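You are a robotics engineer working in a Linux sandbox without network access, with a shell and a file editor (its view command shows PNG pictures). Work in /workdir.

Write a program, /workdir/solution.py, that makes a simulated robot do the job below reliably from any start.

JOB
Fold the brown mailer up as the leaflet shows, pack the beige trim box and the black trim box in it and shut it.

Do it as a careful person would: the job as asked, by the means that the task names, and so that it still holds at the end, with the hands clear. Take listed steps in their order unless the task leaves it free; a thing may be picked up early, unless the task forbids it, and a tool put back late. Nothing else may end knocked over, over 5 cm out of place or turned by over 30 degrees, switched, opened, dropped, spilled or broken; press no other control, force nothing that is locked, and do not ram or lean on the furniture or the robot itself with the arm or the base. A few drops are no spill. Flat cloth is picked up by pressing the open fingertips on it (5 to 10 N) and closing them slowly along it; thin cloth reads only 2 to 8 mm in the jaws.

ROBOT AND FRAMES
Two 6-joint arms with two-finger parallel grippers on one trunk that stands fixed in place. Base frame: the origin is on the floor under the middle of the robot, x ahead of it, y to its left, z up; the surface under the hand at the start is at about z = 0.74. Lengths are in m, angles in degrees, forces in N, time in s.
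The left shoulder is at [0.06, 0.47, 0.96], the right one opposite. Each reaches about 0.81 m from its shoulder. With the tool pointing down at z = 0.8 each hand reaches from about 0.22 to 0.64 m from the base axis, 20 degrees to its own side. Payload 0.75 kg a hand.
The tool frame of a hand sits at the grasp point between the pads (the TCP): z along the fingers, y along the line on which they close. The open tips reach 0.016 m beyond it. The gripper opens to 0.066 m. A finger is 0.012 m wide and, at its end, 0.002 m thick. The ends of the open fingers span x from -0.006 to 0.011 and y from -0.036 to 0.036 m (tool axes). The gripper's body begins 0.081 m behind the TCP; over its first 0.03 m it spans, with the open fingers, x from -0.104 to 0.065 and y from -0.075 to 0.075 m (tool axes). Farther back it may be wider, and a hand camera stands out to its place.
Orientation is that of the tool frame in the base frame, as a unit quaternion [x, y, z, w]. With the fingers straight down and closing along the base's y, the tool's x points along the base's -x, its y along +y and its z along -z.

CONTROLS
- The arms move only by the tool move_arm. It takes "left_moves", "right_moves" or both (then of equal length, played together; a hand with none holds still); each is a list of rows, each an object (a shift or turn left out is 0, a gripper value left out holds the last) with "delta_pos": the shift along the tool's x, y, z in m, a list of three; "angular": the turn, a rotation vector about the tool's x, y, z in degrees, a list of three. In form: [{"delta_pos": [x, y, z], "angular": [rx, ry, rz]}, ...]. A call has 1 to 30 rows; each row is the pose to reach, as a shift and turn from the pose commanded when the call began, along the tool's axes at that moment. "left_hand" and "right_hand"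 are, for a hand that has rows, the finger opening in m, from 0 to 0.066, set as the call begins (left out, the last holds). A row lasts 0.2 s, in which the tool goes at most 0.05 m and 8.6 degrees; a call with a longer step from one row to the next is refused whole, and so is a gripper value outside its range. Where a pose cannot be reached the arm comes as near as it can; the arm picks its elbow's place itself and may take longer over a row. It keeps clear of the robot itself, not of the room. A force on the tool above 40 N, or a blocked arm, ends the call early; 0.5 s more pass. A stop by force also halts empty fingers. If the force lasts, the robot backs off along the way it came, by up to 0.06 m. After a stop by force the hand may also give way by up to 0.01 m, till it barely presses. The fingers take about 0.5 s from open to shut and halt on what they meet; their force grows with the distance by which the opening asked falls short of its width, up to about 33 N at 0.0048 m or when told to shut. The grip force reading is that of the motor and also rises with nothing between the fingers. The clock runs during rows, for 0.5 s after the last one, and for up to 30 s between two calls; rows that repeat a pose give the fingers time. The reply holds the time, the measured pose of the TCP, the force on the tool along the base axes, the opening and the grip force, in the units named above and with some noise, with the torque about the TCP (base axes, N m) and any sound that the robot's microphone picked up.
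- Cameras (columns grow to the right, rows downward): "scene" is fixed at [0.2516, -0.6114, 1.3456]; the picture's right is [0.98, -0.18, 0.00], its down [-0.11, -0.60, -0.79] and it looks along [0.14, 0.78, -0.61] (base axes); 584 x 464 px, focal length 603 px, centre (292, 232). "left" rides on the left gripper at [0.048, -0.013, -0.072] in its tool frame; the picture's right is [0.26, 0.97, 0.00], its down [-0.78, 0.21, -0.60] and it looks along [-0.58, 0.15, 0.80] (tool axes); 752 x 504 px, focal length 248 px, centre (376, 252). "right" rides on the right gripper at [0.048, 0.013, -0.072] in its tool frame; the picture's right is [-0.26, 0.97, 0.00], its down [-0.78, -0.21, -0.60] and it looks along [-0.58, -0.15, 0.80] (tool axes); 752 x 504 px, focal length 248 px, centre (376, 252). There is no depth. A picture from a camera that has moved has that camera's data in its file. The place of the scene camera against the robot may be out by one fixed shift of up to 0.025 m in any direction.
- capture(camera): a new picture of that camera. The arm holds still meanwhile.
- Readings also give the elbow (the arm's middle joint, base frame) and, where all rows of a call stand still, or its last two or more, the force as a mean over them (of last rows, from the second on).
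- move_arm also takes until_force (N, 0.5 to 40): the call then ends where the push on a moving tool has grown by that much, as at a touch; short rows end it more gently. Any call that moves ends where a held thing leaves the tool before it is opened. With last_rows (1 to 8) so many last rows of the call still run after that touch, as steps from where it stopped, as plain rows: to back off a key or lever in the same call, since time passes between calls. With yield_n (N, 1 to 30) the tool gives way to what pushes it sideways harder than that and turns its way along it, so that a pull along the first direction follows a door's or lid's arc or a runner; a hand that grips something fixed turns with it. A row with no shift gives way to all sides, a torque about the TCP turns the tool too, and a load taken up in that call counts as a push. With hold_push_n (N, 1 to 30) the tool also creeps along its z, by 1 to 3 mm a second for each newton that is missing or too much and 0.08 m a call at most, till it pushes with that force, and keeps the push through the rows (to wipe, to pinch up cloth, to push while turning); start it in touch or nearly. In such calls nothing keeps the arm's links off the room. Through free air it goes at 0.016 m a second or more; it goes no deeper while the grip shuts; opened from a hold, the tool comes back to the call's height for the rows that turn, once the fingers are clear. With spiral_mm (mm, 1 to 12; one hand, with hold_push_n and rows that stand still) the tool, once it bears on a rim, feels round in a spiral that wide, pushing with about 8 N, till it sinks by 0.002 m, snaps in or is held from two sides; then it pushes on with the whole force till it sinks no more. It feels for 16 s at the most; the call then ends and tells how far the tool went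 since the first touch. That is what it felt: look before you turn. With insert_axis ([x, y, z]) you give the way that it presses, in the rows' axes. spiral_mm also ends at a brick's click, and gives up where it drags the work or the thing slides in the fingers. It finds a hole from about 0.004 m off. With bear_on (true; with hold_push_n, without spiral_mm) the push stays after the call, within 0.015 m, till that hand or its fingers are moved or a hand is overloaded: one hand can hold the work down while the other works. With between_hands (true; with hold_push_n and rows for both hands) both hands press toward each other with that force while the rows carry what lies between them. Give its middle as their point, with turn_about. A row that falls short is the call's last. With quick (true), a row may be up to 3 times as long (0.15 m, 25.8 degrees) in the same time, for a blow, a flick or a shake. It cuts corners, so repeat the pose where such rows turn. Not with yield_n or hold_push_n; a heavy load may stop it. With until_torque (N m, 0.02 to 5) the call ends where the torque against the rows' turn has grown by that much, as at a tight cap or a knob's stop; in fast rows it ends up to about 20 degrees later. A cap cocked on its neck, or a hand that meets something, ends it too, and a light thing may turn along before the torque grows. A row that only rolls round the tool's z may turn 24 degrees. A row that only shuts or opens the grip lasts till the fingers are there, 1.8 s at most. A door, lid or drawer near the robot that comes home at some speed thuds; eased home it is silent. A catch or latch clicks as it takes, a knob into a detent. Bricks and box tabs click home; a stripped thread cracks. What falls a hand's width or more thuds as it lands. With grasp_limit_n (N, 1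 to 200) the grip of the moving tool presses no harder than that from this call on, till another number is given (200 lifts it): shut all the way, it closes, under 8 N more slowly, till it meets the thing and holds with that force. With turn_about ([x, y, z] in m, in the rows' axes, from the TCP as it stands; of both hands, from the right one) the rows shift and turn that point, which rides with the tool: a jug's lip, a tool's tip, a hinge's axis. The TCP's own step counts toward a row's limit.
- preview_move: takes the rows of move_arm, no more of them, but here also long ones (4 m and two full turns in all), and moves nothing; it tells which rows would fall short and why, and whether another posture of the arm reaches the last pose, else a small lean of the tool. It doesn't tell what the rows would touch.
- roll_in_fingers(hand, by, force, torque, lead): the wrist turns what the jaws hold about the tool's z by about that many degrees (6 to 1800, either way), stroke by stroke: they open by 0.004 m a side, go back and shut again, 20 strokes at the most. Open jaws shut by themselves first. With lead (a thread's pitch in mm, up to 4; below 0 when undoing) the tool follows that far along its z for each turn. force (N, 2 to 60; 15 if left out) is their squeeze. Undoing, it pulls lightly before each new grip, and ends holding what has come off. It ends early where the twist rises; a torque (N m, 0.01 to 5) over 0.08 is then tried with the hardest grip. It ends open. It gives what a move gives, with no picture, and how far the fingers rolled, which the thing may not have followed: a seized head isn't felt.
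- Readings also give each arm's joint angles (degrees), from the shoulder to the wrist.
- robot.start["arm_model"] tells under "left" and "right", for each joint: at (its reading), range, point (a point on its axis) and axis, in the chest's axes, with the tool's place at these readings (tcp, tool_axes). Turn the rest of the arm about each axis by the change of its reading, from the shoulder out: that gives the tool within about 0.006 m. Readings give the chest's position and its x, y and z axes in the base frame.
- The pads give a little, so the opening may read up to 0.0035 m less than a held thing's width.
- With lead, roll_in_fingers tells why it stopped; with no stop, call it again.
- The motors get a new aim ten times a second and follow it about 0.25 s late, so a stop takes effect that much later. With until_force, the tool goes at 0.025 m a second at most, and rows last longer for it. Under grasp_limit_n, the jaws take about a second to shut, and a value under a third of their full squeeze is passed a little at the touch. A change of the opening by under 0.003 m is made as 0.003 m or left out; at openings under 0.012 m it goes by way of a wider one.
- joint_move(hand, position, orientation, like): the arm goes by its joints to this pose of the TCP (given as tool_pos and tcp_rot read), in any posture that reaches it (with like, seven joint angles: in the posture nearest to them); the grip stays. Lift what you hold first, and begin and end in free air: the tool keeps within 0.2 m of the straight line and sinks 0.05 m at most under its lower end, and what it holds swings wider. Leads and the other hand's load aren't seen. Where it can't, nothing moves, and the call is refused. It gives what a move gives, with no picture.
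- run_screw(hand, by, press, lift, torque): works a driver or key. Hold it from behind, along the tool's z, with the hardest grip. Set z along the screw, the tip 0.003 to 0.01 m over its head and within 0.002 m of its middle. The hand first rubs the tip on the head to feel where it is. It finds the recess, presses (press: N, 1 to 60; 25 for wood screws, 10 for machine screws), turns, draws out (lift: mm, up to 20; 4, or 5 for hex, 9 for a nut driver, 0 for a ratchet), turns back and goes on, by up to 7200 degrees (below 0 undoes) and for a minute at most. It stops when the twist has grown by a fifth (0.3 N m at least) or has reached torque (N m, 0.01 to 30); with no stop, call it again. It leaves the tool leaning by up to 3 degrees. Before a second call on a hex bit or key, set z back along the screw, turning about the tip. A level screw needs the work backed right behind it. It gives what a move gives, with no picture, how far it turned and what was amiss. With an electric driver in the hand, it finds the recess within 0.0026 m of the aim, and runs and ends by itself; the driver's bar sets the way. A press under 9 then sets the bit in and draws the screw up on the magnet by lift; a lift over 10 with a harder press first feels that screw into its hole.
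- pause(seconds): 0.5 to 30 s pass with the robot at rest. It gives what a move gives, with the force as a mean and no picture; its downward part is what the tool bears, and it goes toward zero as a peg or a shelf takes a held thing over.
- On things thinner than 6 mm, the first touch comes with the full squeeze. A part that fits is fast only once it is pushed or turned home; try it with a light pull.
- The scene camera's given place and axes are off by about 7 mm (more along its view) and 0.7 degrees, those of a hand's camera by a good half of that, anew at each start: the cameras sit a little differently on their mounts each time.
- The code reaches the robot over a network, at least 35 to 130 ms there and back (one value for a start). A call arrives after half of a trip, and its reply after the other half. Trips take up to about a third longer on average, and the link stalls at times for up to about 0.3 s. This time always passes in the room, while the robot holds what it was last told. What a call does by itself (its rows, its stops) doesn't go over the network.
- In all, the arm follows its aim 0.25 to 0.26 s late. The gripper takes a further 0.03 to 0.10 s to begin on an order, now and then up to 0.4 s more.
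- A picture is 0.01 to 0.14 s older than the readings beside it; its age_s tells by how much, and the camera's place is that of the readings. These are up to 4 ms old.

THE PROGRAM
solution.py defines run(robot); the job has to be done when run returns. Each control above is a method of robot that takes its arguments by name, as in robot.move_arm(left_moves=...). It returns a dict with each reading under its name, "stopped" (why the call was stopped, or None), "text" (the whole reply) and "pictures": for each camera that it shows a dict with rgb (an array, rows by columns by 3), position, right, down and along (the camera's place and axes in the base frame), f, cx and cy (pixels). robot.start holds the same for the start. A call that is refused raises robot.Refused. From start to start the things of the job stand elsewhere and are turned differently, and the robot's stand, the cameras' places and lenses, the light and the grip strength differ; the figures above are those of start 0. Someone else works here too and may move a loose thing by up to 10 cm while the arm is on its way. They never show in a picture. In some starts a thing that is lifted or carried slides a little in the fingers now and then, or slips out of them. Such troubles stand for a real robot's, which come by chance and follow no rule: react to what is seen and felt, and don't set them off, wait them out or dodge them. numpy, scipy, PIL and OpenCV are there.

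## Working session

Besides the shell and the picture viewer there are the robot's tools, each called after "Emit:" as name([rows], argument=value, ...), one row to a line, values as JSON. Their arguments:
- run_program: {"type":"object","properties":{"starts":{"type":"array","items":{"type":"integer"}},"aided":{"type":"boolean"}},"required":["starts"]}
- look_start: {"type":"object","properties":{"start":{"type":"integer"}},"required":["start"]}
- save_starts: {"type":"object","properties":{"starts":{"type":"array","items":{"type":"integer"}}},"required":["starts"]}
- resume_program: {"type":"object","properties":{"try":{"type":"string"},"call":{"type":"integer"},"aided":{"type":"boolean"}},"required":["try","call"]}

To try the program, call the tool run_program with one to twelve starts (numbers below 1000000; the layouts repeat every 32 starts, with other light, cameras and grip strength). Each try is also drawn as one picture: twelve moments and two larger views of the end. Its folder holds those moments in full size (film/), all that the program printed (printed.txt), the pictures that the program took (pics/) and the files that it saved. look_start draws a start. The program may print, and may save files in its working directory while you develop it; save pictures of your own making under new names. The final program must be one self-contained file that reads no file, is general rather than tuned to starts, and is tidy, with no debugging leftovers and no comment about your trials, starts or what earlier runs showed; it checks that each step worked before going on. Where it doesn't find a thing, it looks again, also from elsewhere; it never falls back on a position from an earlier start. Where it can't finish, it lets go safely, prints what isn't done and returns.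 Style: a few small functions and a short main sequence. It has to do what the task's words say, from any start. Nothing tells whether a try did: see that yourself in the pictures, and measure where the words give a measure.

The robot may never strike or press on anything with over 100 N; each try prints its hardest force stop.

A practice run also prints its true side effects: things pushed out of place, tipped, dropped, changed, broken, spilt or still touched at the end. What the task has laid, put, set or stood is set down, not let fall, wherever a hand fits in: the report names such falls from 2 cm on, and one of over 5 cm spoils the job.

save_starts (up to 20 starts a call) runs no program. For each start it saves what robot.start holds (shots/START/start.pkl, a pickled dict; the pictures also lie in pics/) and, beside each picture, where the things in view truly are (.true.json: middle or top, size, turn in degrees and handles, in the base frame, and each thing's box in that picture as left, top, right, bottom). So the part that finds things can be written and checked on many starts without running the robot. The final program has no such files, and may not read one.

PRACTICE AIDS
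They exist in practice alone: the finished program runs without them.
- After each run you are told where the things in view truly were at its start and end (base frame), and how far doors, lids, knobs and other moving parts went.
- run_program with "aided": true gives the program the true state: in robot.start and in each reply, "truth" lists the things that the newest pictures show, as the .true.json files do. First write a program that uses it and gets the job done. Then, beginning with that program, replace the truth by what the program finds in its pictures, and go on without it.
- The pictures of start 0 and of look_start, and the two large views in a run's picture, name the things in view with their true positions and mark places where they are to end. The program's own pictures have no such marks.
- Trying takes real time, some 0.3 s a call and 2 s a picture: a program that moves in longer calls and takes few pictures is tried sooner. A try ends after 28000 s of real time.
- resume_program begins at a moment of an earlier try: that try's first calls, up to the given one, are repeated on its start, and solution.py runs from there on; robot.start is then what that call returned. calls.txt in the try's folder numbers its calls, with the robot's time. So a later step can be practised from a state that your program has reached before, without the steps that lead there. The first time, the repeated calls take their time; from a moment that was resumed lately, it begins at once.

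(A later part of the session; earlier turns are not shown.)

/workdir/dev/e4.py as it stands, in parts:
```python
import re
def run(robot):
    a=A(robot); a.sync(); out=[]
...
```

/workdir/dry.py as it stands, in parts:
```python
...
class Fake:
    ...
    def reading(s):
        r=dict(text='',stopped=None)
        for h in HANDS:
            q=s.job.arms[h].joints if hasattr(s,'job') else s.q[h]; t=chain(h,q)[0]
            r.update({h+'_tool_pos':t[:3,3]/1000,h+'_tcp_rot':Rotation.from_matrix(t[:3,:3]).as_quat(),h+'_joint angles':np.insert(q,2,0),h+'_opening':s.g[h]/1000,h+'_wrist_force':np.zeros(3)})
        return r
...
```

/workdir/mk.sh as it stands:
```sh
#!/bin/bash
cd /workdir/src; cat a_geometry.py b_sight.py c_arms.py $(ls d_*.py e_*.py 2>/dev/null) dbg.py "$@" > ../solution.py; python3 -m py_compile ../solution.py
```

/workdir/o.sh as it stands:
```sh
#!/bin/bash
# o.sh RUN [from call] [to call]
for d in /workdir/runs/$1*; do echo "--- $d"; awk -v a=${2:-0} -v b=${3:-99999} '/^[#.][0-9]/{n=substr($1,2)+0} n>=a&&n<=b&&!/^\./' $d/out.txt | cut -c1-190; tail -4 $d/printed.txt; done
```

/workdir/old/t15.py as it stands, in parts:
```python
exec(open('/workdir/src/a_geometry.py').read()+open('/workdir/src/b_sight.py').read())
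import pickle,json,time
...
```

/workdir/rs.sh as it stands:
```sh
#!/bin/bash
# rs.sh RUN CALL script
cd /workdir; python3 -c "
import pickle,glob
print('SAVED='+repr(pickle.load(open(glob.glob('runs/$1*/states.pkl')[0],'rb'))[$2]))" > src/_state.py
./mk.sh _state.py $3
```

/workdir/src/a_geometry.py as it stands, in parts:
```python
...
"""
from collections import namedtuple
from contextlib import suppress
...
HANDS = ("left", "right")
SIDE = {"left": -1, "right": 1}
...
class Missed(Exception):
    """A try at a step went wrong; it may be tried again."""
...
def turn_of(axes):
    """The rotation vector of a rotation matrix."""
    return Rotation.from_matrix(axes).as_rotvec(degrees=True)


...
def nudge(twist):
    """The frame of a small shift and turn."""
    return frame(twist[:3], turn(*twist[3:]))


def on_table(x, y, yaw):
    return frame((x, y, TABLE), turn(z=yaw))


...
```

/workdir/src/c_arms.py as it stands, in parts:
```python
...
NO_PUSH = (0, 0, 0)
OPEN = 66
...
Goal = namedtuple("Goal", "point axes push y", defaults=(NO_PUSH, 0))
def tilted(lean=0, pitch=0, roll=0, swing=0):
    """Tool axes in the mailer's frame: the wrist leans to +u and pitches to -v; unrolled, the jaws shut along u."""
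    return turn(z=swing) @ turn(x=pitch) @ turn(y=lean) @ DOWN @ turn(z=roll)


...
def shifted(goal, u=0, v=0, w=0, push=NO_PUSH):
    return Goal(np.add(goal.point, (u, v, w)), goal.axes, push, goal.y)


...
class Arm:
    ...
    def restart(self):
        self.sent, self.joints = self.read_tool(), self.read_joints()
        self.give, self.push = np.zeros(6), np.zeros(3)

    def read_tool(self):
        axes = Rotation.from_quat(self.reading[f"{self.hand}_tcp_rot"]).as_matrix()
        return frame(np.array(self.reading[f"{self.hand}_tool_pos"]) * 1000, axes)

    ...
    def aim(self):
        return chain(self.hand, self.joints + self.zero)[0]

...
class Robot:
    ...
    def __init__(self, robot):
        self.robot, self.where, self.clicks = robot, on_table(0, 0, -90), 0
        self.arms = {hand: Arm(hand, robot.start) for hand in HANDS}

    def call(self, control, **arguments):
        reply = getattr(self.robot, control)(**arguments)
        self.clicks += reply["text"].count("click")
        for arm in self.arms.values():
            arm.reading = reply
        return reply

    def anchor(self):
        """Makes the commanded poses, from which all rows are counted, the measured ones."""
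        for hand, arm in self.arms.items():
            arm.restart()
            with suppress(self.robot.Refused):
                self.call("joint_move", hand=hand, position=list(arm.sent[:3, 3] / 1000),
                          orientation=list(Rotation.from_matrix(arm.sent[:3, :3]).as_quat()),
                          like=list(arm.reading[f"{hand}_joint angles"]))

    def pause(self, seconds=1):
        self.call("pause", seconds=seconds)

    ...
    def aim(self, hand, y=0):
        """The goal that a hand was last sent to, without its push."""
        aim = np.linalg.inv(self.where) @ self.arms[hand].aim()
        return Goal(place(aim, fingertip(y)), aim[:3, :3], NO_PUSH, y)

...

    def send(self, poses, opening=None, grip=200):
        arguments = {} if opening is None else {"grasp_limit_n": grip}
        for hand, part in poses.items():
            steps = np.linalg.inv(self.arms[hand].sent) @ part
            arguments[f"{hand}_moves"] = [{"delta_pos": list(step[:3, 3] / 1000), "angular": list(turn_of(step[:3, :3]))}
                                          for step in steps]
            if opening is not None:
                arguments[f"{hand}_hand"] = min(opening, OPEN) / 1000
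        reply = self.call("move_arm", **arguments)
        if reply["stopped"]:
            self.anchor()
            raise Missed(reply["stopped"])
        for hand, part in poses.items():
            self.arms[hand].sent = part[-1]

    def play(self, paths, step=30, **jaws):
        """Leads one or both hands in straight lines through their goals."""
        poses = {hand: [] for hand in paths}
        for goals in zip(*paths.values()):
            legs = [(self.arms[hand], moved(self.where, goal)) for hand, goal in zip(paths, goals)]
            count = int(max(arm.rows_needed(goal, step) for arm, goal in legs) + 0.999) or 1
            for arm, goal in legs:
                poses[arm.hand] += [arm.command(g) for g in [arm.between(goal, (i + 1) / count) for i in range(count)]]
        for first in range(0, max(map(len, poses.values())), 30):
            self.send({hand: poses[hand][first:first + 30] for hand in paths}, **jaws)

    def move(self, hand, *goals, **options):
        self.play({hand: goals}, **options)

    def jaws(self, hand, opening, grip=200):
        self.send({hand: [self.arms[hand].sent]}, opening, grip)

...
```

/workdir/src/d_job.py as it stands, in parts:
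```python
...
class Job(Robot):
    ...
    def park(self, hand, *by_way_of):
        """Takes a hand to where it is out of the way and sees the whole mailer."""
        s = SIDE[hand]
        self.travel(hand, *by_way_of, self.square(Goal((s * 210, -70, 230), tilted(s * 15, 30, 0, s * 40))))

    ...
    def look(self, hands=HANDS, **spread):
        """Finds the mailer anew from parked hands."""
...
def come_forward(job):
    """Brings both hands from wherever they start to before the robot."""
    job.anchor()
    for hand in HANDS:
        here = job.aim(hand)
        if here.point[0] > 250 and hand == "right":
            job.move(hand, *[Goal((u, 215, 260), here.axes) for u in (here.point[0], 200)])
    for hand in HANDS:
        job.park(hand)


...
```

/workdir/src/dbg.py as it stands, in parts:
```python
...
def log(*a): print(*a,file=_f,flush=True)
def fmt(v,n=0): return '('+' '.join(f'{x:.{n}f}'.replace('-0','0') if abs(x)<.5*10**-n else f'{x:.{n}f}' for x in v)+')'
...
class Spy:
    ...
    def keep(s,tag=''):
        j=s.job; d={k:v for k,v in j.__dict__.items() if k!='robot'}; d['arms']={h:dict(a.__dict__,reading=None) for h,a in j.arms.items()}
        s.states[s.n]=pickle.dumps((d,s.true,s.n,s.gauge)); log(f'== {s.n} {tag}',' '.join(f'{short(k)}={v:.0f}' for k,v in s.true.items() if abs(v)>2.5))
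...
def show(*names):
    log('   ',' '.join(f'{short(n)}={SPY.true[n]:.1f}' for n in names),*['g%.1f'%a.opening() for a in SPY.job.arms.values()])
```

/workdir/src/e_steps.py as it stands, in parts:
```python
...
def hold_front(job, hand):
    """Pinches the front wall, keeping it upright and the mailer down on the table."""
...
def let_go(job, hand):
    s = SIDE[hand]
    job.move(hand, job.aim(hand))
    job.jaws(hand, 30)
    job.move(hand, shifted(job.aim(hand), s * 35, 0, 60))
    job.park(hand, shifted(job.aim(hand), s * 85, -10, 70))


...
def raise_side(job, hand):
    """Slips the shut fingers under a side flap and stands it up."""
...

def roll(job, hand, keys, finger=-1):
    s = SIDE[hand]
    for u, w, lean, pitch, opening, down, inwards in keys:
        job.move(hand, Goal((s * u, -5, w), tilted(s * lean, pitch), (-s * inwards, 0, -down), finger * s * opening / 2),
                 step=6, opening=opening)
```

View /workdir/start0/pics/000_scene.png

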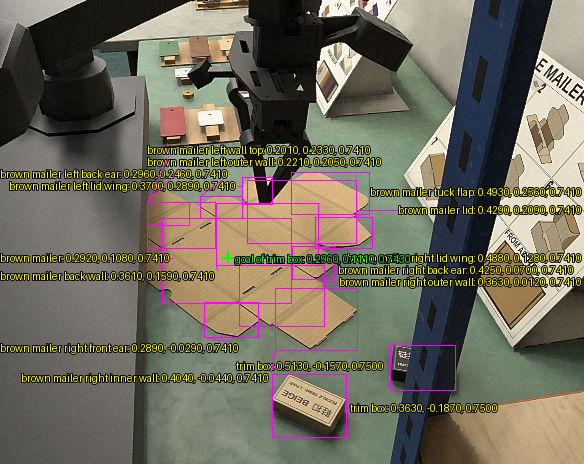

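```bash
cd /workdir; ./o.sh 095; ./o.sh 096; tail -5 runs/096*/calls.txt | cut -c1-400; grep -rh "left the tool" runs/*/out.txt | head -5
```

```text
--- /workdir/runs/095_start30
#283  r (27 -56 42) e(0 0 -1) F(-3 2 24) g2.5 
#284 roll l (-99 -5 69) e(-1 0 -1) F(0 2 2) g22.0 outerL=82
#285 roll l (-90 -5 71) e(0 0 0) F(-4 -4 5) g22.0 outerL=90
#286 roll l (-87 -3 71) e(0 2 1) F(-8 -4 5) g21.7 fearL=98 topL=6
#287 roll l (-86 -1 72) e(-3 4 1) F(-13 -5 6) g21.7 fearL=108 topL=13 bearL=104
#288 roll l (-84 2 72) e(-5 7 2) F(-13 -4 8) g24.8 fearL=114 topL=16
#289 roll l (-81 0 70) e(-4 5 3) F(-10 -5 13) g30.5 topL=35 innerL=22
#290 roll l (-81 1 70) e(-4 6 4) F(-8 -2 18) g31.5 topL=45
== 290 seated x=364 y=69 yaw=-86 innerR=14 front=88 fearL=115 outerL=91 back=86 topL=45 fearR=97 bearL=104 innerL=22 bearR=94
#291 roll l (-93 1 45) e(-4 6 4) F(-7 2 4) g27.0 topL=70
#292 roll l (-93 2 50) e(-4 7 9) F(-16 -8 14) g22.0 y=68 topL=86 innerL=18
#293 roll l (-86 -2 44) e(3 3 6) F(-3 -1 2) g23.5 fearL=96 topL=95 bearL=95 innerL=39
#294 roll l (-87 -4 34) e(2 1 2) F(-5 -4 5) g27.2 fearL=94 topL=97 bearL=93 innerL=50
#295 roll l (-87 -4 18) e(2 1 1) F(-5 -2 4) g38.5 fearL=90 bearL=90 innerL=53
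== 295 over x=365 y=68 yaw=-86 innerR=14 front=88 fearL=90 outerL=90 back=86 topL=98 fearR=97 bearL=90 innerL=53 bearR=94
#296  l (-77 -7 20) e(6 -2 3) F(8 3 -4) g21.0 topL=85 innerL=82
#297 pause topL=69 innerL=107
#298 jaws l (-82 -7 21) e(1 -2 4) F(4 0 -2) g20.0 topL=73 innerL=100
#299  l (-80 -8 52) e(3 -3 0) F(9 4 0) g20.5 outerL=88 topL=69 innerL=82
#300  l (-81 -8 50) e(4 -3 -2) F(8 3 14) g12.0 outerL=89 topL=76 innerL=95
#302  l (-81 -6 57) e(4 -1 2) F(0 -2 -6) g30.0 outerL=86 topL=69 innerL=68
#303  l (-85 -15 100) e(0 0 0) F(-1 1 -5) g30.0 outerL=52 topL=55 bearL=88 innerL=55
#307 look share 0.89 n 258 (368 64 -86) err (0.3 0.6 -0.1) 
== 307 end x=364 y=68 yaw=-86 innerR=14 front=88 fearL=89 outerL=52 back=86 topL=55 fearR=97 bearL=88 innerL=55 bearR=94
--- /workdir/runs/096_start30
#296  r (29 -56 41) e(2 1 -2) F(1 0 0) g2.0 
#297  l (-87 -6 17) e(2 -1 0) F(8 4 -4) g27.5 x=363 innerL=62
    outerL=89.6 topL=98.1 innerL=62.2 front=88.7 back=86.2 g27.2 g2.0
#299  l (-88 -5 19) e(1 0 2) F(-2 -1 0) g19.0 stopped in row 1 (left hand): the held thing left the tool; the commanded pose is now the measured one topL=80 innerL=89
MISSED stopped in row 1 (left hand): the held thing left the tool; the commanded pose is now the measured one
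== 301 end x=363 y=68 yaw=-86 innerR=14 front=89 fearL=89 outerL=89 back=86 topL=79 fearR=97 bearL=89 innerL=90 bearR=94
297 671.5 s move_arm
298 672.6 s pause
299 674.3 s move_arm
300 675.1 s joint_move
301 675.9 s joint_move
#39 up r (42 -49 -2) e(2 6 -4) F(8 -3 3) W2.1 g38.4 stopped in row 1 (right hand): the held thing left the tool; the commanded pose is now the measured one M=373,0,742/-100 | r.f-/front:-1
#201 up l (-85 -1 102) e(-1 5 2) F(2 2 1) W-0.5 g26.1 stopped in row 3 (left hand): the held thing left the tool; the commanded pose is now the measured one outerL=52 fearL=78 bearL=74 topL=7 innerL=68 M=355,108,741/-93 | l.f+/innerL:0
#214 roll 91 27 l (-90 -2 30) e(1 6 3) F(0 0 1) W0.7 g30.8 stopped in row 1 (left hand): the held thing left the tool; the commanded pose is now the measured one innerL=88 M=361,101,741/-90 | l.f+/outerL:0 l.f-/innerL:1
#291 roll 90 53 35 19 10 l (-93 -7 50) e(-3 -2 -3) F(-1 -2 2) W1.3 g19.3 stopped in row 4 (left hand): the held thing left the tool; the commanded pose is now the measured one front=85 topL=45 innerL=91 M=362,100,742/-90 | 
#563 out l (-60 -55 84) e(6 -3 1) F(1 -1 -0) W-3.4 g8.6 q(94 90 -160) stopped in row 4 (left hand): the held thing left the tool; the commanded pose is now the measured one M=405,126,742/-97 | l.f+/tuck:1 l.f-/tuck:-1
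```

```bash
cd /workdir; ls runs | tail -40 | tr '\n' ' '; for r in 061 066; do grep -n -i -B22 -A3 "click" runs/$r*/out.txt | cut -c1-170 | head -60; done
```

```text
060_start18 061_start18 062_start18 063_start18 064_start18 065_start18 066_start18 067_start18 068_start18 069_start18 070_start18 071_start18 072_start18 073_start18 074_start18 075_start18 076_start18 077_start18 078_start18 079_start18 080_start18 081_start18 081_start26 081_start8 082_start8 083_start18 083_start8 084_start30 085_start30 086_start30 087_start30 088_start30 089_start30 090_start30 091_start30 092_start30 093_start30 094_start30 095_start30 096_start30 1-#306 open l (-82 0 27) e(2 6 3) F(-1 -0 -6) W1.3 g15.0 front=90 back=89 outerL=90 fearL=90 bearL=90 fearR=71 bearR=74 topL=77 lid=-1 innerL=102 innerR=14 wingR=-1 M=362
2-#307 rise l (-82 0 55) e(1 5 3) F(-1 -0 -5) W0.6 g14.9 M=362,100,742/-90 | l.f+/outerL:-0 l.f+/topL:0
3:#308 pinch l (-85 1 55) e(0 6 3) F(2 2 15) W0.6 g8.9 heard: click, click topL=80 innerL=101 M=362,100,741/-90 | 
4-#309 pause 1 
5-#310 wipe l (-85 -1 45) e(0 4 -1) F(2 3 12) W1.0 g9.0  | 
6-#311 wipe l (-85 -2 36) e(-0 3 -2) F(3 2 13) W0.3 g9.3  | 
2-#353 rel l (-83 -1 66) e(2 4 4) F(5 2 -4) W-1.0 g20.0  | 
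3-#354 hold l (-85 -2 61) e(0 3 3) F(-0 -1 18) W-0.3 g9.8 q(24 15 20)  | 
4-#355 roll 89 41 70 30 8 r (91 -7 33) e(2 -2 -8) F(3 3 4) W1.7 g32.0  | r.f+/innerR:-0 r.f+/topR:-0 r.f-/outerR:0
5-#356 roll 89 43 57 26 5 r (89 -8 38) e(0 -2 -5) F(1 0 1) W1.6 g26.7 outerR=89 topR=94 innerR=24 | r.f+/innerR:-1 r.f+/topR:1 r.f-/outerR:-0
6-#357 roll 89 42 43 22 3 r (88 -7 41) e(-1 -2 -1) F(6 -2 2) W1.3 g23.3 topR=99 innerR=29 | r.f+/innerR:-1 r.f+/topR:2 r.f-/outerR:-1
7-#358 roll 89 38 28 24 2 r (90 -5 40) e(1 -0 2) F(12 -6 9) W1.3 g23.4 innerR=37 | r.f+/innerR:-1 r.f-/outerR:0
8-#359 roll 89 32 14 28 1 r (91 -3 31) e(1 2 -1) F(8 -4 3) W0.4 g27.2 outerR=90 innerR=49 M=359,113,741/-87 | r.f+/innerR:-0 r.f-/outerR:1
9-#360 roll 89 17 -2 38 0 r (92 -1 18) e(3 4 1) F(11 -5 5) W1.2 g38.4 outerR=89 innerR=51 | r.f+/innerR:-1
10-#361 pinch r (80 -2 16) e(0 3 -1) F(-0 1 -0) W0.3 g21.9 topR=86 innerR=79 | r.f+/innerR:-1 r.f-/outerR:2
11-#362 pause 1 outerR=90 topR=72 innerR=108 M=359,114,742/-87
12-#363 roll 1 r (90 -1 16) e(1 4 -1) F(-12 5 -0) W0.3 g8.6 M=359,114,741/-87 | r.f+/innerR:-0 r.f-/outerR:0
13-#364 pause 0.5 
14-#365 roll 5 r (90 -0 15) e(0 5 -2) F(-14 7 0) W0.4 g9.2  | r.f+/innerR:-1 r.f+/topR:-1 r.f-/outerR:1
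15-#366 pause 0.5 
16-#367 roll 9 r (89 0 15) e(2 5 -2) F(-15 6 -1) W0.3 g11.2 M=357,112,741/-86 | r.f+/innerR:-1 r.f+/topR:-1 r.f-/outerR:1
17-#368 pause 0.5 topR=71
18-#369 roll 13 r (88 0 14) e(2 6 -2) F(-14 8 -0) W0.9 g15.3 topR=70 innerR=109 M=355,108,741/-84 | r.f+/innerR:-0 r.f+/topR:-1 r.f-/outerR:-0
19-#370 pause 0.5 
20-#371 roll 0 r (92 -0 16) e(3 3 -1) F(11 -5 3) W0.7 g8.5 topR=80 innerR=100 M=355,108,742/-85 | r.f+/innerR:-1 r.f-/outerR:1
21-#372 pause 0.5 
22-#373 open r (86 -3 17) e(3 2 -7) F(0 1 -5) W0.7 g19.5 innerR=99 | 
23-#374 rise r (84 -3 46) e(1 2 -6) F(-3 2 -5) W0.4 g19.5  | 
24:#375 pinch r (85 -6 41) e(0 -2 -11) F(-4 2 10) W-0.5 g8.9 heard: click, click M=354,108,741/-85 | 
25-#376 pause 1 
26-#377 open r (87 -5 47) e(2 0 -8) F(-1 1 -4) W-0.1 g29.9 front=89 M=354,108,742/-85 | 
27-#378 rise r (86 -5 92) e(1 -0 -8) F(-0 0 -6) W-0.1 g29.9  | 
```

```bash
cd /workdir; python3 - <<'E'
import re
p='src/c_arms.py'; s=open(p).read()
old=s[s.index('    def anchor(self):'):s.index('    def pause(self, seconds=1):')]
new='''    def anchor(self, hand):
        """Makes the commanded pose, from which all rows are counted, the measured one."""
        arm = self.arms[hand]
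        arm.sent = arm.read_tool()
        with suppress(self.robot.Refused):
            self.call("joint_move", hand=hand, position=list(arm.sent[:3, 3] / 1000),
                      orientation=list(Rotation.from_matrix(arm.sent[:3, :3]).as_quat()),
                      like=list(arm.reading[f"{hand}_joint angles"]))

'''
s=s.replace(old,new)
old=s[s.index('    def send(self'):s.index('    def play(self')]
new='''    def send(self, poses, opening=None, grip=200):
        """Sends rows of poses. Card that gives way between the fingers halts them; then the rest is sent again."""
        arguments = {} if opening is None else {"grasp_limit_n": grip}
        for hand, part in poses.items():
            steps = np.linalg.inv(self.arms[hand].sent) @ part
            arguments[f"{hand}_moves"] = [{"delta_pos": list(step[:3, 3] / 1000), "angular": list(turn_of(step[:3, :3]))}
                                          for step in steps]
            if opening is not None:
                arguments[f"{hand}_hand"] = min(opening, OPEN) / 1000
            self.arms[hand].sent = part[-1]
        stopped = self.call("move_arm", **arguments)["stopped"]
        if not stopped:
            return
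        for hand in poses:
            self.anchor(hand)
        if "left the tool" not in stopped or self.carrying:
            for hand in poses:
                self.arms[hand].restart()
            raise Missed(stopped)
        done = int((re.findall(r"row (\\d+)", stopped) or [1])[0]) - 1
        self.send({hand: [halfway(self.arms[hand].sent, part[done])] for hand, part in poses.items()})
        self.send({hand: part[done:] for hand, part in poses.items()}, opening, grip)

'''
s=s.replace(old,new)
s=s.replace('''self.robot, self.where, self.clicks = robot, on_table(0, 0, -90), 0''','''self.robot, self.where, self.clicks, self.carrying = robot, on_table(0, 0, -90), 0, False''')
open(p,'w').write(s)
p='src/a_geometry.py'; s=open(p).read()
s=s.replace('from collections import','import re\nfrom collections import')
s=s.replace('''def on_table(''','''def halfway(a, b):
    step = np.linalg.inv(a) @ b
    return a @ nudge(np.concatenate([step[:3, 3], turn_of(step[:3, :3])]) / 2)


def on_table(''')
open(p,'w').write(s)
p='src/d_job.py'; s=open(p).read()
s=s.replace('''    job.anchor()
    for hand in HANDS:
        here''','''    for hand in HANDS:
        job.anchor(hand)
        here''')
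open(p,'w').write(s)
E
cat > src/x2.py <<'E'
def main(job):
    h='left'; s=-1; S=lambda:show('left outer','left top','left inner','front','back')
    for g in (20,13,0):
        job.move(h,Goal((s*89,-5,17),tilted(0,25),NO_PUSH,-s*max(g,9)/2),opening=g,grip=12); job.pause(.5); S()
        log(fmt(job.arms['right'].reading['right_wrist_force']))
    job.move(h,Goal((s*85,-5,17),tilted(0,25),(0,0,-14))); job.pause(); S()
    job.move(h,Goal((s*85,-5,17),tilted(0,25),(0,0,-25))); job.pause(); S()
    job.move(h,Goal((s*85,-5,17),tilted(0,25))); job.jaws(h,13); job.pause(); S()
    job.jaws(h,20); job.pause(); S()
    job.move(h,Goal((s*85,-5,52),tilted(0,25))); S(); job.move(h,Goal((s*85,-5,52),tilted(0,25),(0,0,-12)),opening=0,grip=12); job.pause(); S()
    job.move(h,Goal((s*85,-5,55),tilted(0,25)),opening=30); job.move(h,Goal((s*85,-15,100),tilted(0,25))); S()
E
./rs.sh 095 295 x2.py
```

```text
(no output)
```

Emit:
resume_program(try="095_start30", call=295, aided=true)

```text
start 30: the program ran to its end; ended at 697 s after 20 calls; force stops 0; side effects: ml box front is still touched; picture: runs/097_start30/film.png
truly, at the start (base frame, m): brown mailer middle [0.321, -0.024, 0.741], turned -93.0 degrees; trim box middle [0.307, -0.342, 0.75], turned -115.0 degrees; brown mailer inside top [0.325, -0.024, 0.743], turned -93.0 degrees; trim box middle [0.462, -0.269, 0.75], turned -169.0 degrees; brown mailer right inner wall middle [0.313, -0.213, 0.741], turned to 0.0 degrees (shut 90.0, open 0.0); brown mailer front wall middle [0.236, -0.02, 0.741], turned to 0.0 degrees (shut 90.0, open 0.0); brown mailer right wall top middle [0.315, -0.178, 0.741], turned to 0.0 degrees (shut 90.0, open 0.0); brown mailer left front ear middle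 [0.242, 0.089, 0.741], turned to -0.0 degrees (shut 90.0, open 0.0); brown mailer left outer wall middle [0.327, 0.096, 0.741], turned to -0.0 degrees (shut 90.0, open 0.0); brown mailer back wall middle [0.407, -0.027, 0.741], turned to -0.0 degrees (shut 90.0, open 0.0); brown mailer left wall top middle [0.328, 0.131, 0.741], turned to 0.0 degrees (shut 90.0, open 0.0); brown mailer right front ear middle [0.233, -0.128, 0.741], turned to -0.0 degrees (shut 90.0, open 0.0); brown mailer right outer wall middle [0.316, -0.143, 0.741], turned to -0.0 degrees (shut 90.0, open 0.0); brown mailer left back ear middle [0.41, 0.081, 0.741], turned to 0.0 degrees (shut 90.0, open 0.0); brown mailer left inner wall middle [0.33, 0.165, 0.741], turned to 0.0 degrees (shut 90.0, open 0.0); brown mailer right back ear middle [0.401, -0.136, 0.741], turned to 0.0 degrees (shut 90.0, open 0.0)
truly, at the end (base frame, m): brown mailer middle [0.364, 0.069, 0.742], turned -86.0 degrees; trim box middle [0.307, -0.342, 0.75], turned -115.0 degrees; brown mailer inside top [0.368, 0.069, 0.743], turned -86.0 degrees; trim box middle [0.462, -0.269, 0.75], turned -169.0 degrees; brown mailer front wall middle [0.309, 0.065, 0.773], turned to 88.1 degrees (shut 90.0, open 0.0); brown mailer left wall top middle [0.357, 0.153, 0.806], turned to 69.4 degrees (shut 90.0, open 0.0); brown mailer right front ear middle [0.338, -0.016, 0.772], turned to 96.6 degrees (shut 90.0, open 0.0); brown mailer left lid wing middle [0.417, 0.173, 0.857], turned to 1.1 degrees (shut 90.0, open 0.0); brown mailer left inner wall middle [0.358, 0.15, 0.776], turned to 109.3 degrees (shut 90.0, open 0.0); brown mailer left front ear middle [0.326, 0.151, 0.772], turned to 89.5 degrees (shut 90.0, open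 0.0); brown mailer left outer wall middle [0.357, 0.157, 0.773], turned to 89.9 degrees (shut 90.0, open 0.0); brown mailer right back ear middle [0.402, -0.012, 0.773], turned to 93.6 degrees (shut 90.0, open 0.0); brown mailer right outer wall middle [0.373, -0.051, 0.742], turned to 0.3 degrees (shut 90.0, open 0.0); brown mailer lid middle [0.425, 0.073, 0.857], turned to 0.5 degrees (shut 90.0, open 0.0); brown mailer back wall middle [0.42, 0.073, 0.773], turned to 86.1 degrees (shut 90.0, open 0.0); brown mailer right wall top middle [0.375, -0.086, 0.742], turned to 1.0 degrees (shut 90.0, open 0.0)
truly, parts that move: brown mailer right inner wall turns from 90 (shut) to 0 (open) degrees: 0 at the start, 0 to 0 on the way, 0 at the end; brown mailer front wall turns from 90 (shut) to 0 (open) degrees: 0 at the start, 0 to 88.3 on the way, 88.1 at the end; brown mailer right wall top turns from 90 (shut) to 0 (open) degrees: 0 at the start, 0 to 1 on the way, 1 at the end; brown mailer left front ear turns from 90 (shut) to 0 (open) degrees: -0 at the start, -0 to 90.2 on the way, 89.5 at the end; brown mailer left outer wall turns from 90 (shut) to 0 (open) degrees: -0 at the start, -0 to 90.3 on the way, 89.9 at the end; brown mailer back wall turns from 90 (shut) to 0 (open) degrees: -0 at the start, -0 to 86.2 on the way, 86.1 at the end; brown mailer left wall top turns from 90 (shut) to 0 (open) degrees: 0 at the start, 0 to 98.3 on the way, 69.4 at the end; brown mailer right front ear turns from 90 (shut) to 0 (open) degrees: -0 at the start, -0 to 96.6 on the way, 96.6 at the end
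```

```bash
cd /workdir; ./o.sh 097
```

```text
--- /workdir/runs/097_start30
#296  l (-84 -7 20) e(5 -2 3) F(8 2 1) g25.3 innerL=64
#297 pause topL=96 innerL=66 g24.5
    outerL=89.1 topL=95.8 innerL=66.1 front=88.0 back=86.2 g24.5 g2.2
(1 1 23)
#298  l (-82 -7 20) e(7 -2 3) F(10 4 -1) g22.5 topL=90 innerL=75
#299 pause topL=85 innerL=82 g20.5
    outerL=89.0 topL=84.7 innerL=81.6 front=88.1 back=86.1 g20.5 g2.2
(1 0 24)
#300  l (-82 -7 21) e(7 -2 4) F(9 1 -0) g18.5 topL=80 innerL=89
#301 pause topL=76 innerL=95 g16.5
    outerL=89.2 topL=75.7 innerL=95.2 front=88.1 back=86.1 g16.5 g2.2
(2 1 24)
#302  l (-80 -7 19) e(5 -2 2) F(5 1 20) g15.8 innerL=98
#303 pause topL=74 g15.5
    outerL=89.3 topL=74.1 innerL=97.9 front=88.1 back=86.1 g15.5 g2.2
#304  l (-79 -7 19) e(6 -2 2) F(3 1 30) g15.5 
    outerL=89.3 topL=73.8 innerL=98.5 front=87.9 back=86.1 g15.5 g2.2
#306  l (-80 -8 19) e(5 -3 2) F(0 -3 -4) g12.5 topL=70 innerL=106
#307 jaws l (-82 -4 20) e(3 1 3) F(2 1 -4) g14.3 innerL=108
    outerL=89.8 topL=69.7 innerL=107.8 front=87.8 back=86.1 g14.3 g2.2
    outerL=89.8 topL=69.7 innerL=107.7 front=87.9 back=86.1 g20.3 g2.2
#311  l (-84 -4 53) e(1 1 1) F(0 -1 -5) g20.3 
    outerL=89.7 topL=69.7 innerL=107.6 front=87.9 back=86.1 g20.3 g2.2
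#312  l (-82 -6 49) e(3 -1 -3) F(6 2 12) g9.0 
#313 pause innerL=109 g9.0
    outerL=89.9 topL=69.3 innerL=109.4 front=87.9 back=86.1 g9.0 g2.2
#314  l (-84 -5 56) e(1 0 1) F(1 0 -4) g29.7 
#315  l (-85 -14 100) e(0 1 0) F(0 -1 -4) g29.7 
    outerL=89.9 topL=69.4 innerL=109.3 front=88.1 back=86.1 g29.7 g2.0
== 315 end x=364 y=69 yaw=-86 innerR=14 front=88 fearL=90 outerL=90 back=86 topL=69 fearR=97 bearL=90 innerL=109 bearR=94
```

```bash
cd /workdir; cat > src/x2.py <<'E'
def main(job):
    job.carrying=False
    h='left'; s=-1; S=lambda:show('left outer','left top','left inner','front','back')
    at=lambda g,w,down: Goal((s*90,-3,w),tilted(0,25),(0,0,-down),-s*g/2)
    job.move(h,at(26,13,0),opening=26); S()
    for g in (20,14,9):
        job.move(h,at(g,14,-3),opening=g-6); job.pause(.5); S()
    job.move(h,at(9,14,-5),opening=0); job.pause(.5); S()
    job.move(h,at(9,14,0),opening=0,grip=15); job.pause(.5); S()
    job.move(h,at(9,14,8)); job.pause(); S()
    job.move(h,at(9,14,16)); job.pause(); S()
    job.move(h,at(9,14,0)); job.jaws(h,20); job.pause(); S()
    job.move(h,Goal((s*85,-5,52),tilted(0,25))); S(); job.move(h,Goal((s*85,-5,52),tilted(0,25),(0,0,-12)),opening=0,grip=12); job.pause(); S()
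    job.move(h,Goal((s*85,-5,55),tilted(0,25)),opening=30); job.move(h,Goal((s*85,-15,100),tilted(0,25))); S()
E
./rs.sh 095 295 x2.py
```

```text
(no output)
```

Emit:
resume_program(try="095_start30", call=295, aided=true)

```text
start 30: the program ran to its end; ended at 700 s after 26 calls; force stops 0; side effects: ml box front is still touched; picture: runs/098_start30/film.png
truly, at the start (base frame, m): brown mailer middle [0.321, -0.024, 0.741], turned -93.0 degrees; trim box middle [0.307, -0.342, 0.75], turned -115.0 degrees; brown mailer inside top [0.325, -0.024, 0.743], turned -93.0 degrees; trim box middle [0.462, -0.269, 0.75], turned -169.0 degrees; brown mailer right inner wall middle [0.313, -0.213, 0.741], turned to 0.0 degrees (shut 90.0, open 0.0); brown mailer front wall middle [0.236, -0.02, 0.741], turned to 0.0 degrees (shut 90.0, open 0.0); brown mailer right wall top middle [0.315, -0.178, 0.741], turned to 0.0 degrees (shut 90.0, open 0.0); brown mailer left front ear middle [0.242, 0.089, 0.741], turned to -0.0 degrees (shut 90.0, open 0.0); brown mailer left outer wall middle [0.327, 0.096, 0.741], turned to -0.0 degrees (shut 90.0, open 0.0); brown mailer back wall middle [0.407, -0.027, 0.741], turned to -0.0 degrees (shut 90.0, open 0.0); brown mailer left wall top middle [0.328, 0.131, 0.741], turned to 0.0 degrees (shut 90.0, open 0.0); brown mailer right front ear middle [0.233, -0.128, 0.741], turned to -0.0 degrees (shut 90.0, open 0.0); brown mailer right outer wall middle [0.316, -0.143, 0.741], turned to -0.0 degrees (shut 90.0, open 0.0); brown mailer left back ear middle [0.41, 0.081, 0.741], turned to 0.0 degrees (shut 90.0, open 0.0); brown mailer left inner wall middle [0.33, 0.165, 0.741], turned to 0.0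 degrees (shut 90.0, open 0.0); brown mailer right back ear middle [0.401, -0.136, 0.741], turned to 0.0 degrees (shut 90.0, open 0.0)
truly, at the end (base frame, m): brown mailer middle [0.363, 0.069, 0.742], turned -85.0 degrees; trim box middle [0.307, -0.342, 0.75], turned -115.0 degrees; brown mailer inside top [0.367, 0.07, 0.743], turned -85.0 degrees; trim box middle [0.462, -0.269, 0.75], turned -169.0 degrees; brown mailer front wall middle [0.309, 0.065, 0.773], turned to 89.2 degrees (shut 90.0, open 0.0); brown mailer left wall top middle [0.356, 0.154, 0.805], turned to 83.5 degrees (shut 90.0, open 0.0); brown mailer right front ear middle [0.34, -0.015, 0.772], turned to 96.6 degrees (shut 90.0, open 0.0); brown mailer left lid wing middle [0.411, 0.174, 0.857], turned to 1.1 degrees (shut 90.0, open 0.0); brown mailer left inner wall middle [0.356, 0.151, 0.774], turned to 95.8 degrees (shut 90.0, open 0.0); brown mailer left outer wall middle [0.355, 0.158, 0.773], turned to 89.6 degrees (shut 90.0, open 0.0); brown mailer left front ear middle [0.325, 0.152, 0.772], turned to 89.5 degrees (shut 90.0, open 0.0); brown mailer right back ear middle [0.402, -0.011, 0.773], turned to 93.6 degrees (shut 90.0, open 0.0); brown mailer right outer wall middle [0.374, -0.05, 0.742], turned to 0.2 degrees (shut 90.0, open 0.0); brown mailer lid middle [0.42, 0.075, 0.857], turned to 0.5 degrees (shut 90.0, open 0.0); brown mailer back wall middle [0.418, 0.074, 0.773], turned to 88.0 degrees (shut 90.0, open 0.0); brown mailer right wall top middle [0.377, -0.085, 0.742], turned to 1.0 degrees (shut 90.0, open 0.0)
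truly, parts that move: brown mailer right inner wall turns from 90 (shut) to 0 (open) degrees: 0 at the start, 0 to 0 on the way, 0 at the end; brown mailer front wall turns from 90 (shut) to 0 (open) degrees: 0 at the start, 0 to 89.2 on the way, 89.2 at the end; brown mailer right wall top turns from 90 (shut) to 0 (open) degrees: 0 at the start, 0 to 1 on the way, 1 at the end; brown mailer left front ear turns from 90 (shut) to 0 (open) degrees: -0 at the start, -0 to 90.2 on the way, 89.5 at the end; brown mailer left outer wall turns from 90 (shut) to 0 (open) degrees: -0 at the start, -0 to 90.3 on the way, 89.6 at the end; brown mailer back wall turns from 90 (shut) to 0 (open) degrees: -0 at the start, -0 to 88 on the way, 88 at the end; brown mailer left wall top turns from 90 (shut) to 0 (open) degrees: 0 at the start, 0 to 98.3 on the way, 83.5 at the end; brown mailer right front ear turns from 90 (shut) to 0 (open) degrees: -0 at the start, -0 to 96.6 on the way, 96.6 at the end
```

```bash
cd /workdir; ./o.sh 098
```

```text
--- /workdir/runs/098_start30
#296  l (-86 -2 17) e(4 1 4) F(-1 -1 2) g24.5 stopped in row 1 (left hand): the held thing left the tool; the commanded pose is now the measured one topL=93 innerL=69
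#298  l (-86 -2 18) e(4 1 5) F(4 1 3) g24.5 
#299  l (-86 -3 18) e(4 0 5) F(6 1 1) g24.3 
    outerL=89.1 topL=92.4 innerL=70.6 front=88.5 back=86.1 g24.3 g2.2
#300  l (-89 0 19) e(1 3 5) F(2 0 1) g9.2 x=368 y=66 topL=70 innerL=110
#301 pause topL=80 innerL=99 g14.3
    outerL=89.6 topL=80.1 innerL=99.1 front=89.2 back=85.5 g14.3 g2.0
#302  l (-86 0 19) e(4 3 5) F(8 4 0) g8.5 heard: click, click 
    outerL=89.7 topL=81.3 innerL=99.1 front=89.2 back=87.4 g8.5 g2.0
#304  l (-85 -1 19) e(5 2 5) F(8 3 0) g8.5 x=366
    outerL=89.7 topL=81.3 innerL=99.1 front=89.2 back=87.5 g8.5 g2.0
#306  l (-85 -1 19) e(5 2 5) F(2 0 0) g8.5 
    outerL=89.7 topL=81.3 innerL=99.1 front=89.2 back=87.5 g8.5 g2.0
#308  l (-86 -1 19) e(4 2 5) F(1 0 8) g8.5 
    outerL=89.7 topL=81.3 innerL=99.1 front=89.2 back=87.6 g8.5 g2.0
#310  l (-86 -1 19) e(4 2 5) F(0 0 18) g8.5 
    outerL=89.7 topL=81.3 innerL=99.1 front=89.2 back=87.6 g8.5 g2.0
#312  l (-86 -1 19) e(4 2 5) F(2 1 24) g8.5 back=88 topL=82
    outerL=89.7 topL=82.2 innerL=98.2 front=89.2 back=87.7 g8.5 g2.0
#314  l (-86 -2 18) e(4 1 4) F(-3 -3 -2) g8.5 y=68
#315 jaws l (-85 0 19) e(5 3 5) F(2 0 -3) g19.5 innerL=97
    outerL=89.6 topL=82.6 innerL=96.7 front=89.2 back=87.9 g19.5 g2.0
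#317  l (-84 -4 52) e(1 1 0) F(-2 0 -5) g19.5 
    outerL=89.6 topL=82.6 innerL=96.7 front=89.2 back=87.9 g19.5 g2.0
#318  l (-84 -9 48) e(1 -4 -4) F(3 1 11) g9.0 x=363 topL=84
    outerL=89.6 topL=83.6 innerL=96.8 front=89.2 back=88.0 g9.0 g2.0
#320  l (-82 -7 56) e(3 -2 1) F(0 -1 -5) g30.0 
#321  l (-84 -15 101) e(1 0 1) F(0 0 -5) g30.0 
    outerL=89.6 topL=83.5 innerL=95.8 front=89.2 back=88.0 g30.0 g2.0
== 321 end x=363 y=69 yaw=-85 innerR=14 front=89 fearL=90 outerL=90 back=88 topL=84 fearR=97 bearL=90 innerL=96 bearR=94
```

```bash
cd /workdir; python3 - <<'E'
p='src/e_steps.py'; s=open(p).read()
s=s[:s.index('def roll(job')]+'''# The fingertip's u and w, the hand's lean and pitch, the opening, and the pushes downwards and inwards.
BREAK_TOP = ((98, 70, 62, 0, 22, 0, 0), (90, 70.5, 63, 0, 22, 0, 1), (87, 70.5, 64, 0, 22, 0, 3),
             (83, 70.5, 65, 0, 22, 0, 5), (79, 70, 66, 0, 25, 1, 5), (77, 67, 68, 0, 30, 4, 4), (77, 66, 68, 0, 30, 8, 3))
ROLL_OVER = ((89, 41, 57, 2, 26, 5, 3), (89, 41, 43, 5, 22, 3, 2), (89, 38, 28, 12, 24, 2, 1), (89, 32, 14, 20, 28, 1, 0),
             (89, 15, 0, 25, 38, 0, 0))


def roll_side(job, hand):
    """Bends the inner wall over the ears with the upper finger, while the lower one braces the outer wall."""
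    s = SIDE[hand]
    for keys, finger in ((BREAK_TOP, s), (ROLL_OVER, -s)):
        for u, w, lean, pitch, opening, down, inwards in keys:
            goal = Goal((s * u, -5, w), tilted(s * lean, pitch), (-s * inwards, 0, -down), finger * opening / 2)
            job.move(hand, goal, step=6, opening=opening)


def lock_side(job, hand):
    """Pinches the double wall shut, pulling up a little so that its tabs glide over the base, until they click."""
    s, heard = SIDE[hand], job.clicks

    def at(opening, down=0):
        return Goal((s * 89.5, -3, 14), tilted(0, 25), (0, 0, -down), -s * opening / 2)

    job.move(hand, at(26), opening=26)
    for pull in (3, 3, 5, 5, 7):
        job.move(hand, at(12, -pull), opening=0)
        job.pause(0.5)
        if job.clicks < heard + 2:
            job.move(hand, at(14), opening=14)
            job.move(hand, at(9), opening=0)
        if job.clicks < heard + 2:
            job.move(hand, at(9, 20))
            job.move(hand, at(9))
        if job.clicks >= heard + 2:
            break
        job.move(hand, at(20), opening=20)
    job.jaws(hand, 22)
    job.move(hand, Goal((s * 85, -6, 50), tilted(0, 25)), Goal((s * 85, -25, 105), tilted(0, 25)))
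    job.park(hand)
    return job.clicks >= heard + 2
'''
open(p,'w').write(s)
E
cat > src/x2.py <<'E'
def main(job):
    job.carrying=False
    job.move('right',shifted(job.aim('right'),push=(0,0,-20)))
    raise_side(job,'left'); roll_side(job,'left'); log(lock_side(job,'left')); let_go(job,'right'); job.look(); SPY.keep('left locked')
    hold_front(job,'left'); job.move('left',shifted(job.aim('left'),push=(0,0,-20))); job.look(['right']); SPY.keep('held')
    raise_side(job,'right'); roll_side(job,'right'); log(lock_side(job,'right')); let_go(job,'left'); job.look()
E
./rs.sh 093 277 x2.py
```

```text
(no output)
```

Emit:
resume_program(try="093_start30", call=277, aided=true)

```text
start 30: the program ran to its end; ended at 852 s after 140 calls; force stops 0; side effects: none; picture: runs/099_start30/film.png
truly, at the start (base frame, m): brown mailer middle [0.321, -0.024, 0.741], turned -93.0 degrees; trim box middle [0.307, -0.342, 0.75], turned -115.0 degrees; brown mailer inside top [0.325, -0.024, 0.743], turned -93.0 degrees; trim box middle [0.462, -0.269, 0.75], turned -169.0 degrees; brown mailer right inner wall middle [0.313, -0.213, 0.741], turned to 0.0 degrees (shut 90.0, open 0.0); brown mailer front wall middle [0.236, -0.02, 0.741], turned to 0.0 degrees (shut 90.0, open 0.0); brown mailer right wall top middle [0.315, -0.178, 0.741], turned to 0.0 degrees (shut 90.0, open 0.0); brown mailer left front ear middle [0.242, 0.089, 0.741], turned to -0.0 degrees (shut 90.0, open 0.0); brown mailer left outer wall middle [0.327, 0.096, 0.741], turned to -0.0 degrees (shut 90.0, open 0.0); brown mailer back wall middle [0.407, -0.027, 0.741], turned to -0.0 degrees (shut 90.0, open 0.0); brown mailer left wall top middle [0.328, 0.131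, 0.741], turned to 0.0 degrees (shut 90.0, open 0.0); brown mailer right front ear middle [0.233, -0.128, 0.741], turned to -0.0 degrees (shut 90.0, open 0.0); brown mailer right outer wall middle [0.316, -0.143, 0.741], turned to -0.0 degrees (shut 90.0, open 0.0); brown mailer left back ear middle [0.41, 0.081, 0.741], turned to 0.0 degrees (shut 90.0, open 0.0); brown mailer left inner wall middle [0.33, 0.165, 0.741], turned to 0.0 degrees (shut 90.0, open 0.0); brown mailer right back ear middle [0.401, -0.136, 0.741], turned to 0.0 degrees (shut 90.0, open 0.0)
truly, at the end (base frame, m): brown mailer middle [0.373, 0.071, 0.741], turned -89.0 degrees; trim box middle [0.307, -0.342, 0.75], turned -115.0 degrees; brown mailer inside top [0.377, 0.072, 0.743], turned -89.0 degrees; trim box middle [0.462, -0.269, 0.75], turned -169.0 degrees; brown mailer left wall top middle [0.371, 0.198, 0.794], turned to 52.2 degrees (shut 90.0, open 0.0); brown mailer left lid wing middle [0.435, 0.172, 0.857], turned to 1.0 degrees (shut 90.0, open 0.0); brown mailer right lid wing middle [0.438, -0.028, 0.857], turned to 0.0 degrees (shut 90.0, open 0.0); brown mailer left inner wall middle [0.372, 0.167, 0.804], turned to 63.6 degrees (shut 90.0, open 0.0); brown mailer right wall top middle [0.374, -0.014, 0.805], turned to 74.6 degrees (shut 90.0, open 0.0); brown mailer left front ear middle [0.341, 0.156, 0.772], turned to 89.4 degrees (shut 90.0, open 0.0); brown mailer left outer wall middle [0.372, 0.179, 0.766], turned to 51.7 degrees (shut 90.0, open 0.0); brown mailer right outer wall middle [0.374, -0.017, 0.773], turned to 89.7 degrees (shut 90.0, open 0.0); brown mailer right inner wall middle [0.374, -0.01, 0.775], turned to 104.5 degrees (shut 90.0, open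 0.0); brown mailer tuck flap middle [0.443, 0.072, 0.936], turned to 0.5 degrees (shut 90.0, open 0.0); leather swatch middle [0.273, 0.44, 0.758], turned -90.0 degrees; brown mailer left back ear middle [0.405, 0.158, 0.774], turned to 86.0 degrees (shut 90.0, open 0.0)
truly, parts that move: brown mailer right inner wall turns from 90 (shut) to 0 (open) degrees: 0 at the start, 0 to 111.6 on the way, 104.5 at the end; brown mailer front wall turns from 90 (shut) to 0 (open) degrees: 0 at the start, 0 to 89 on the way, 89 at the end; brown mailer right wall top turns from 90 (shut) to 0 (open) degrees: 0 at the start, 0 to 93.6 on the way, 74.6 at the end; brown mailer left front ear turns from 90 (shut) to 0 (open) degrees: -0 at the start, -0 to 115.8 on the way, 89.4 at the end; brown mailer left outer wall turns from 90 (shut) to 0 (open) degrees: -0 at the start, -0 to 91.2 on the way, 51.7 at the end; brown mailer back wall turns from 90 (shut) to 0 (open) degrees: -0 at the start, -0 to 87 on the way, 84.9 at the end; brown mailer left wall top turns from 90 (shut) to 0 (open) degrees: 0 at the start, -0.3 to 97.7 on the way, 52.2 at the end; brown mailer right front ear turns from 90 (shut) to 0 (open) degrees: -0 at the start, -0 to 116 on the way, 89.5 at the end
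```

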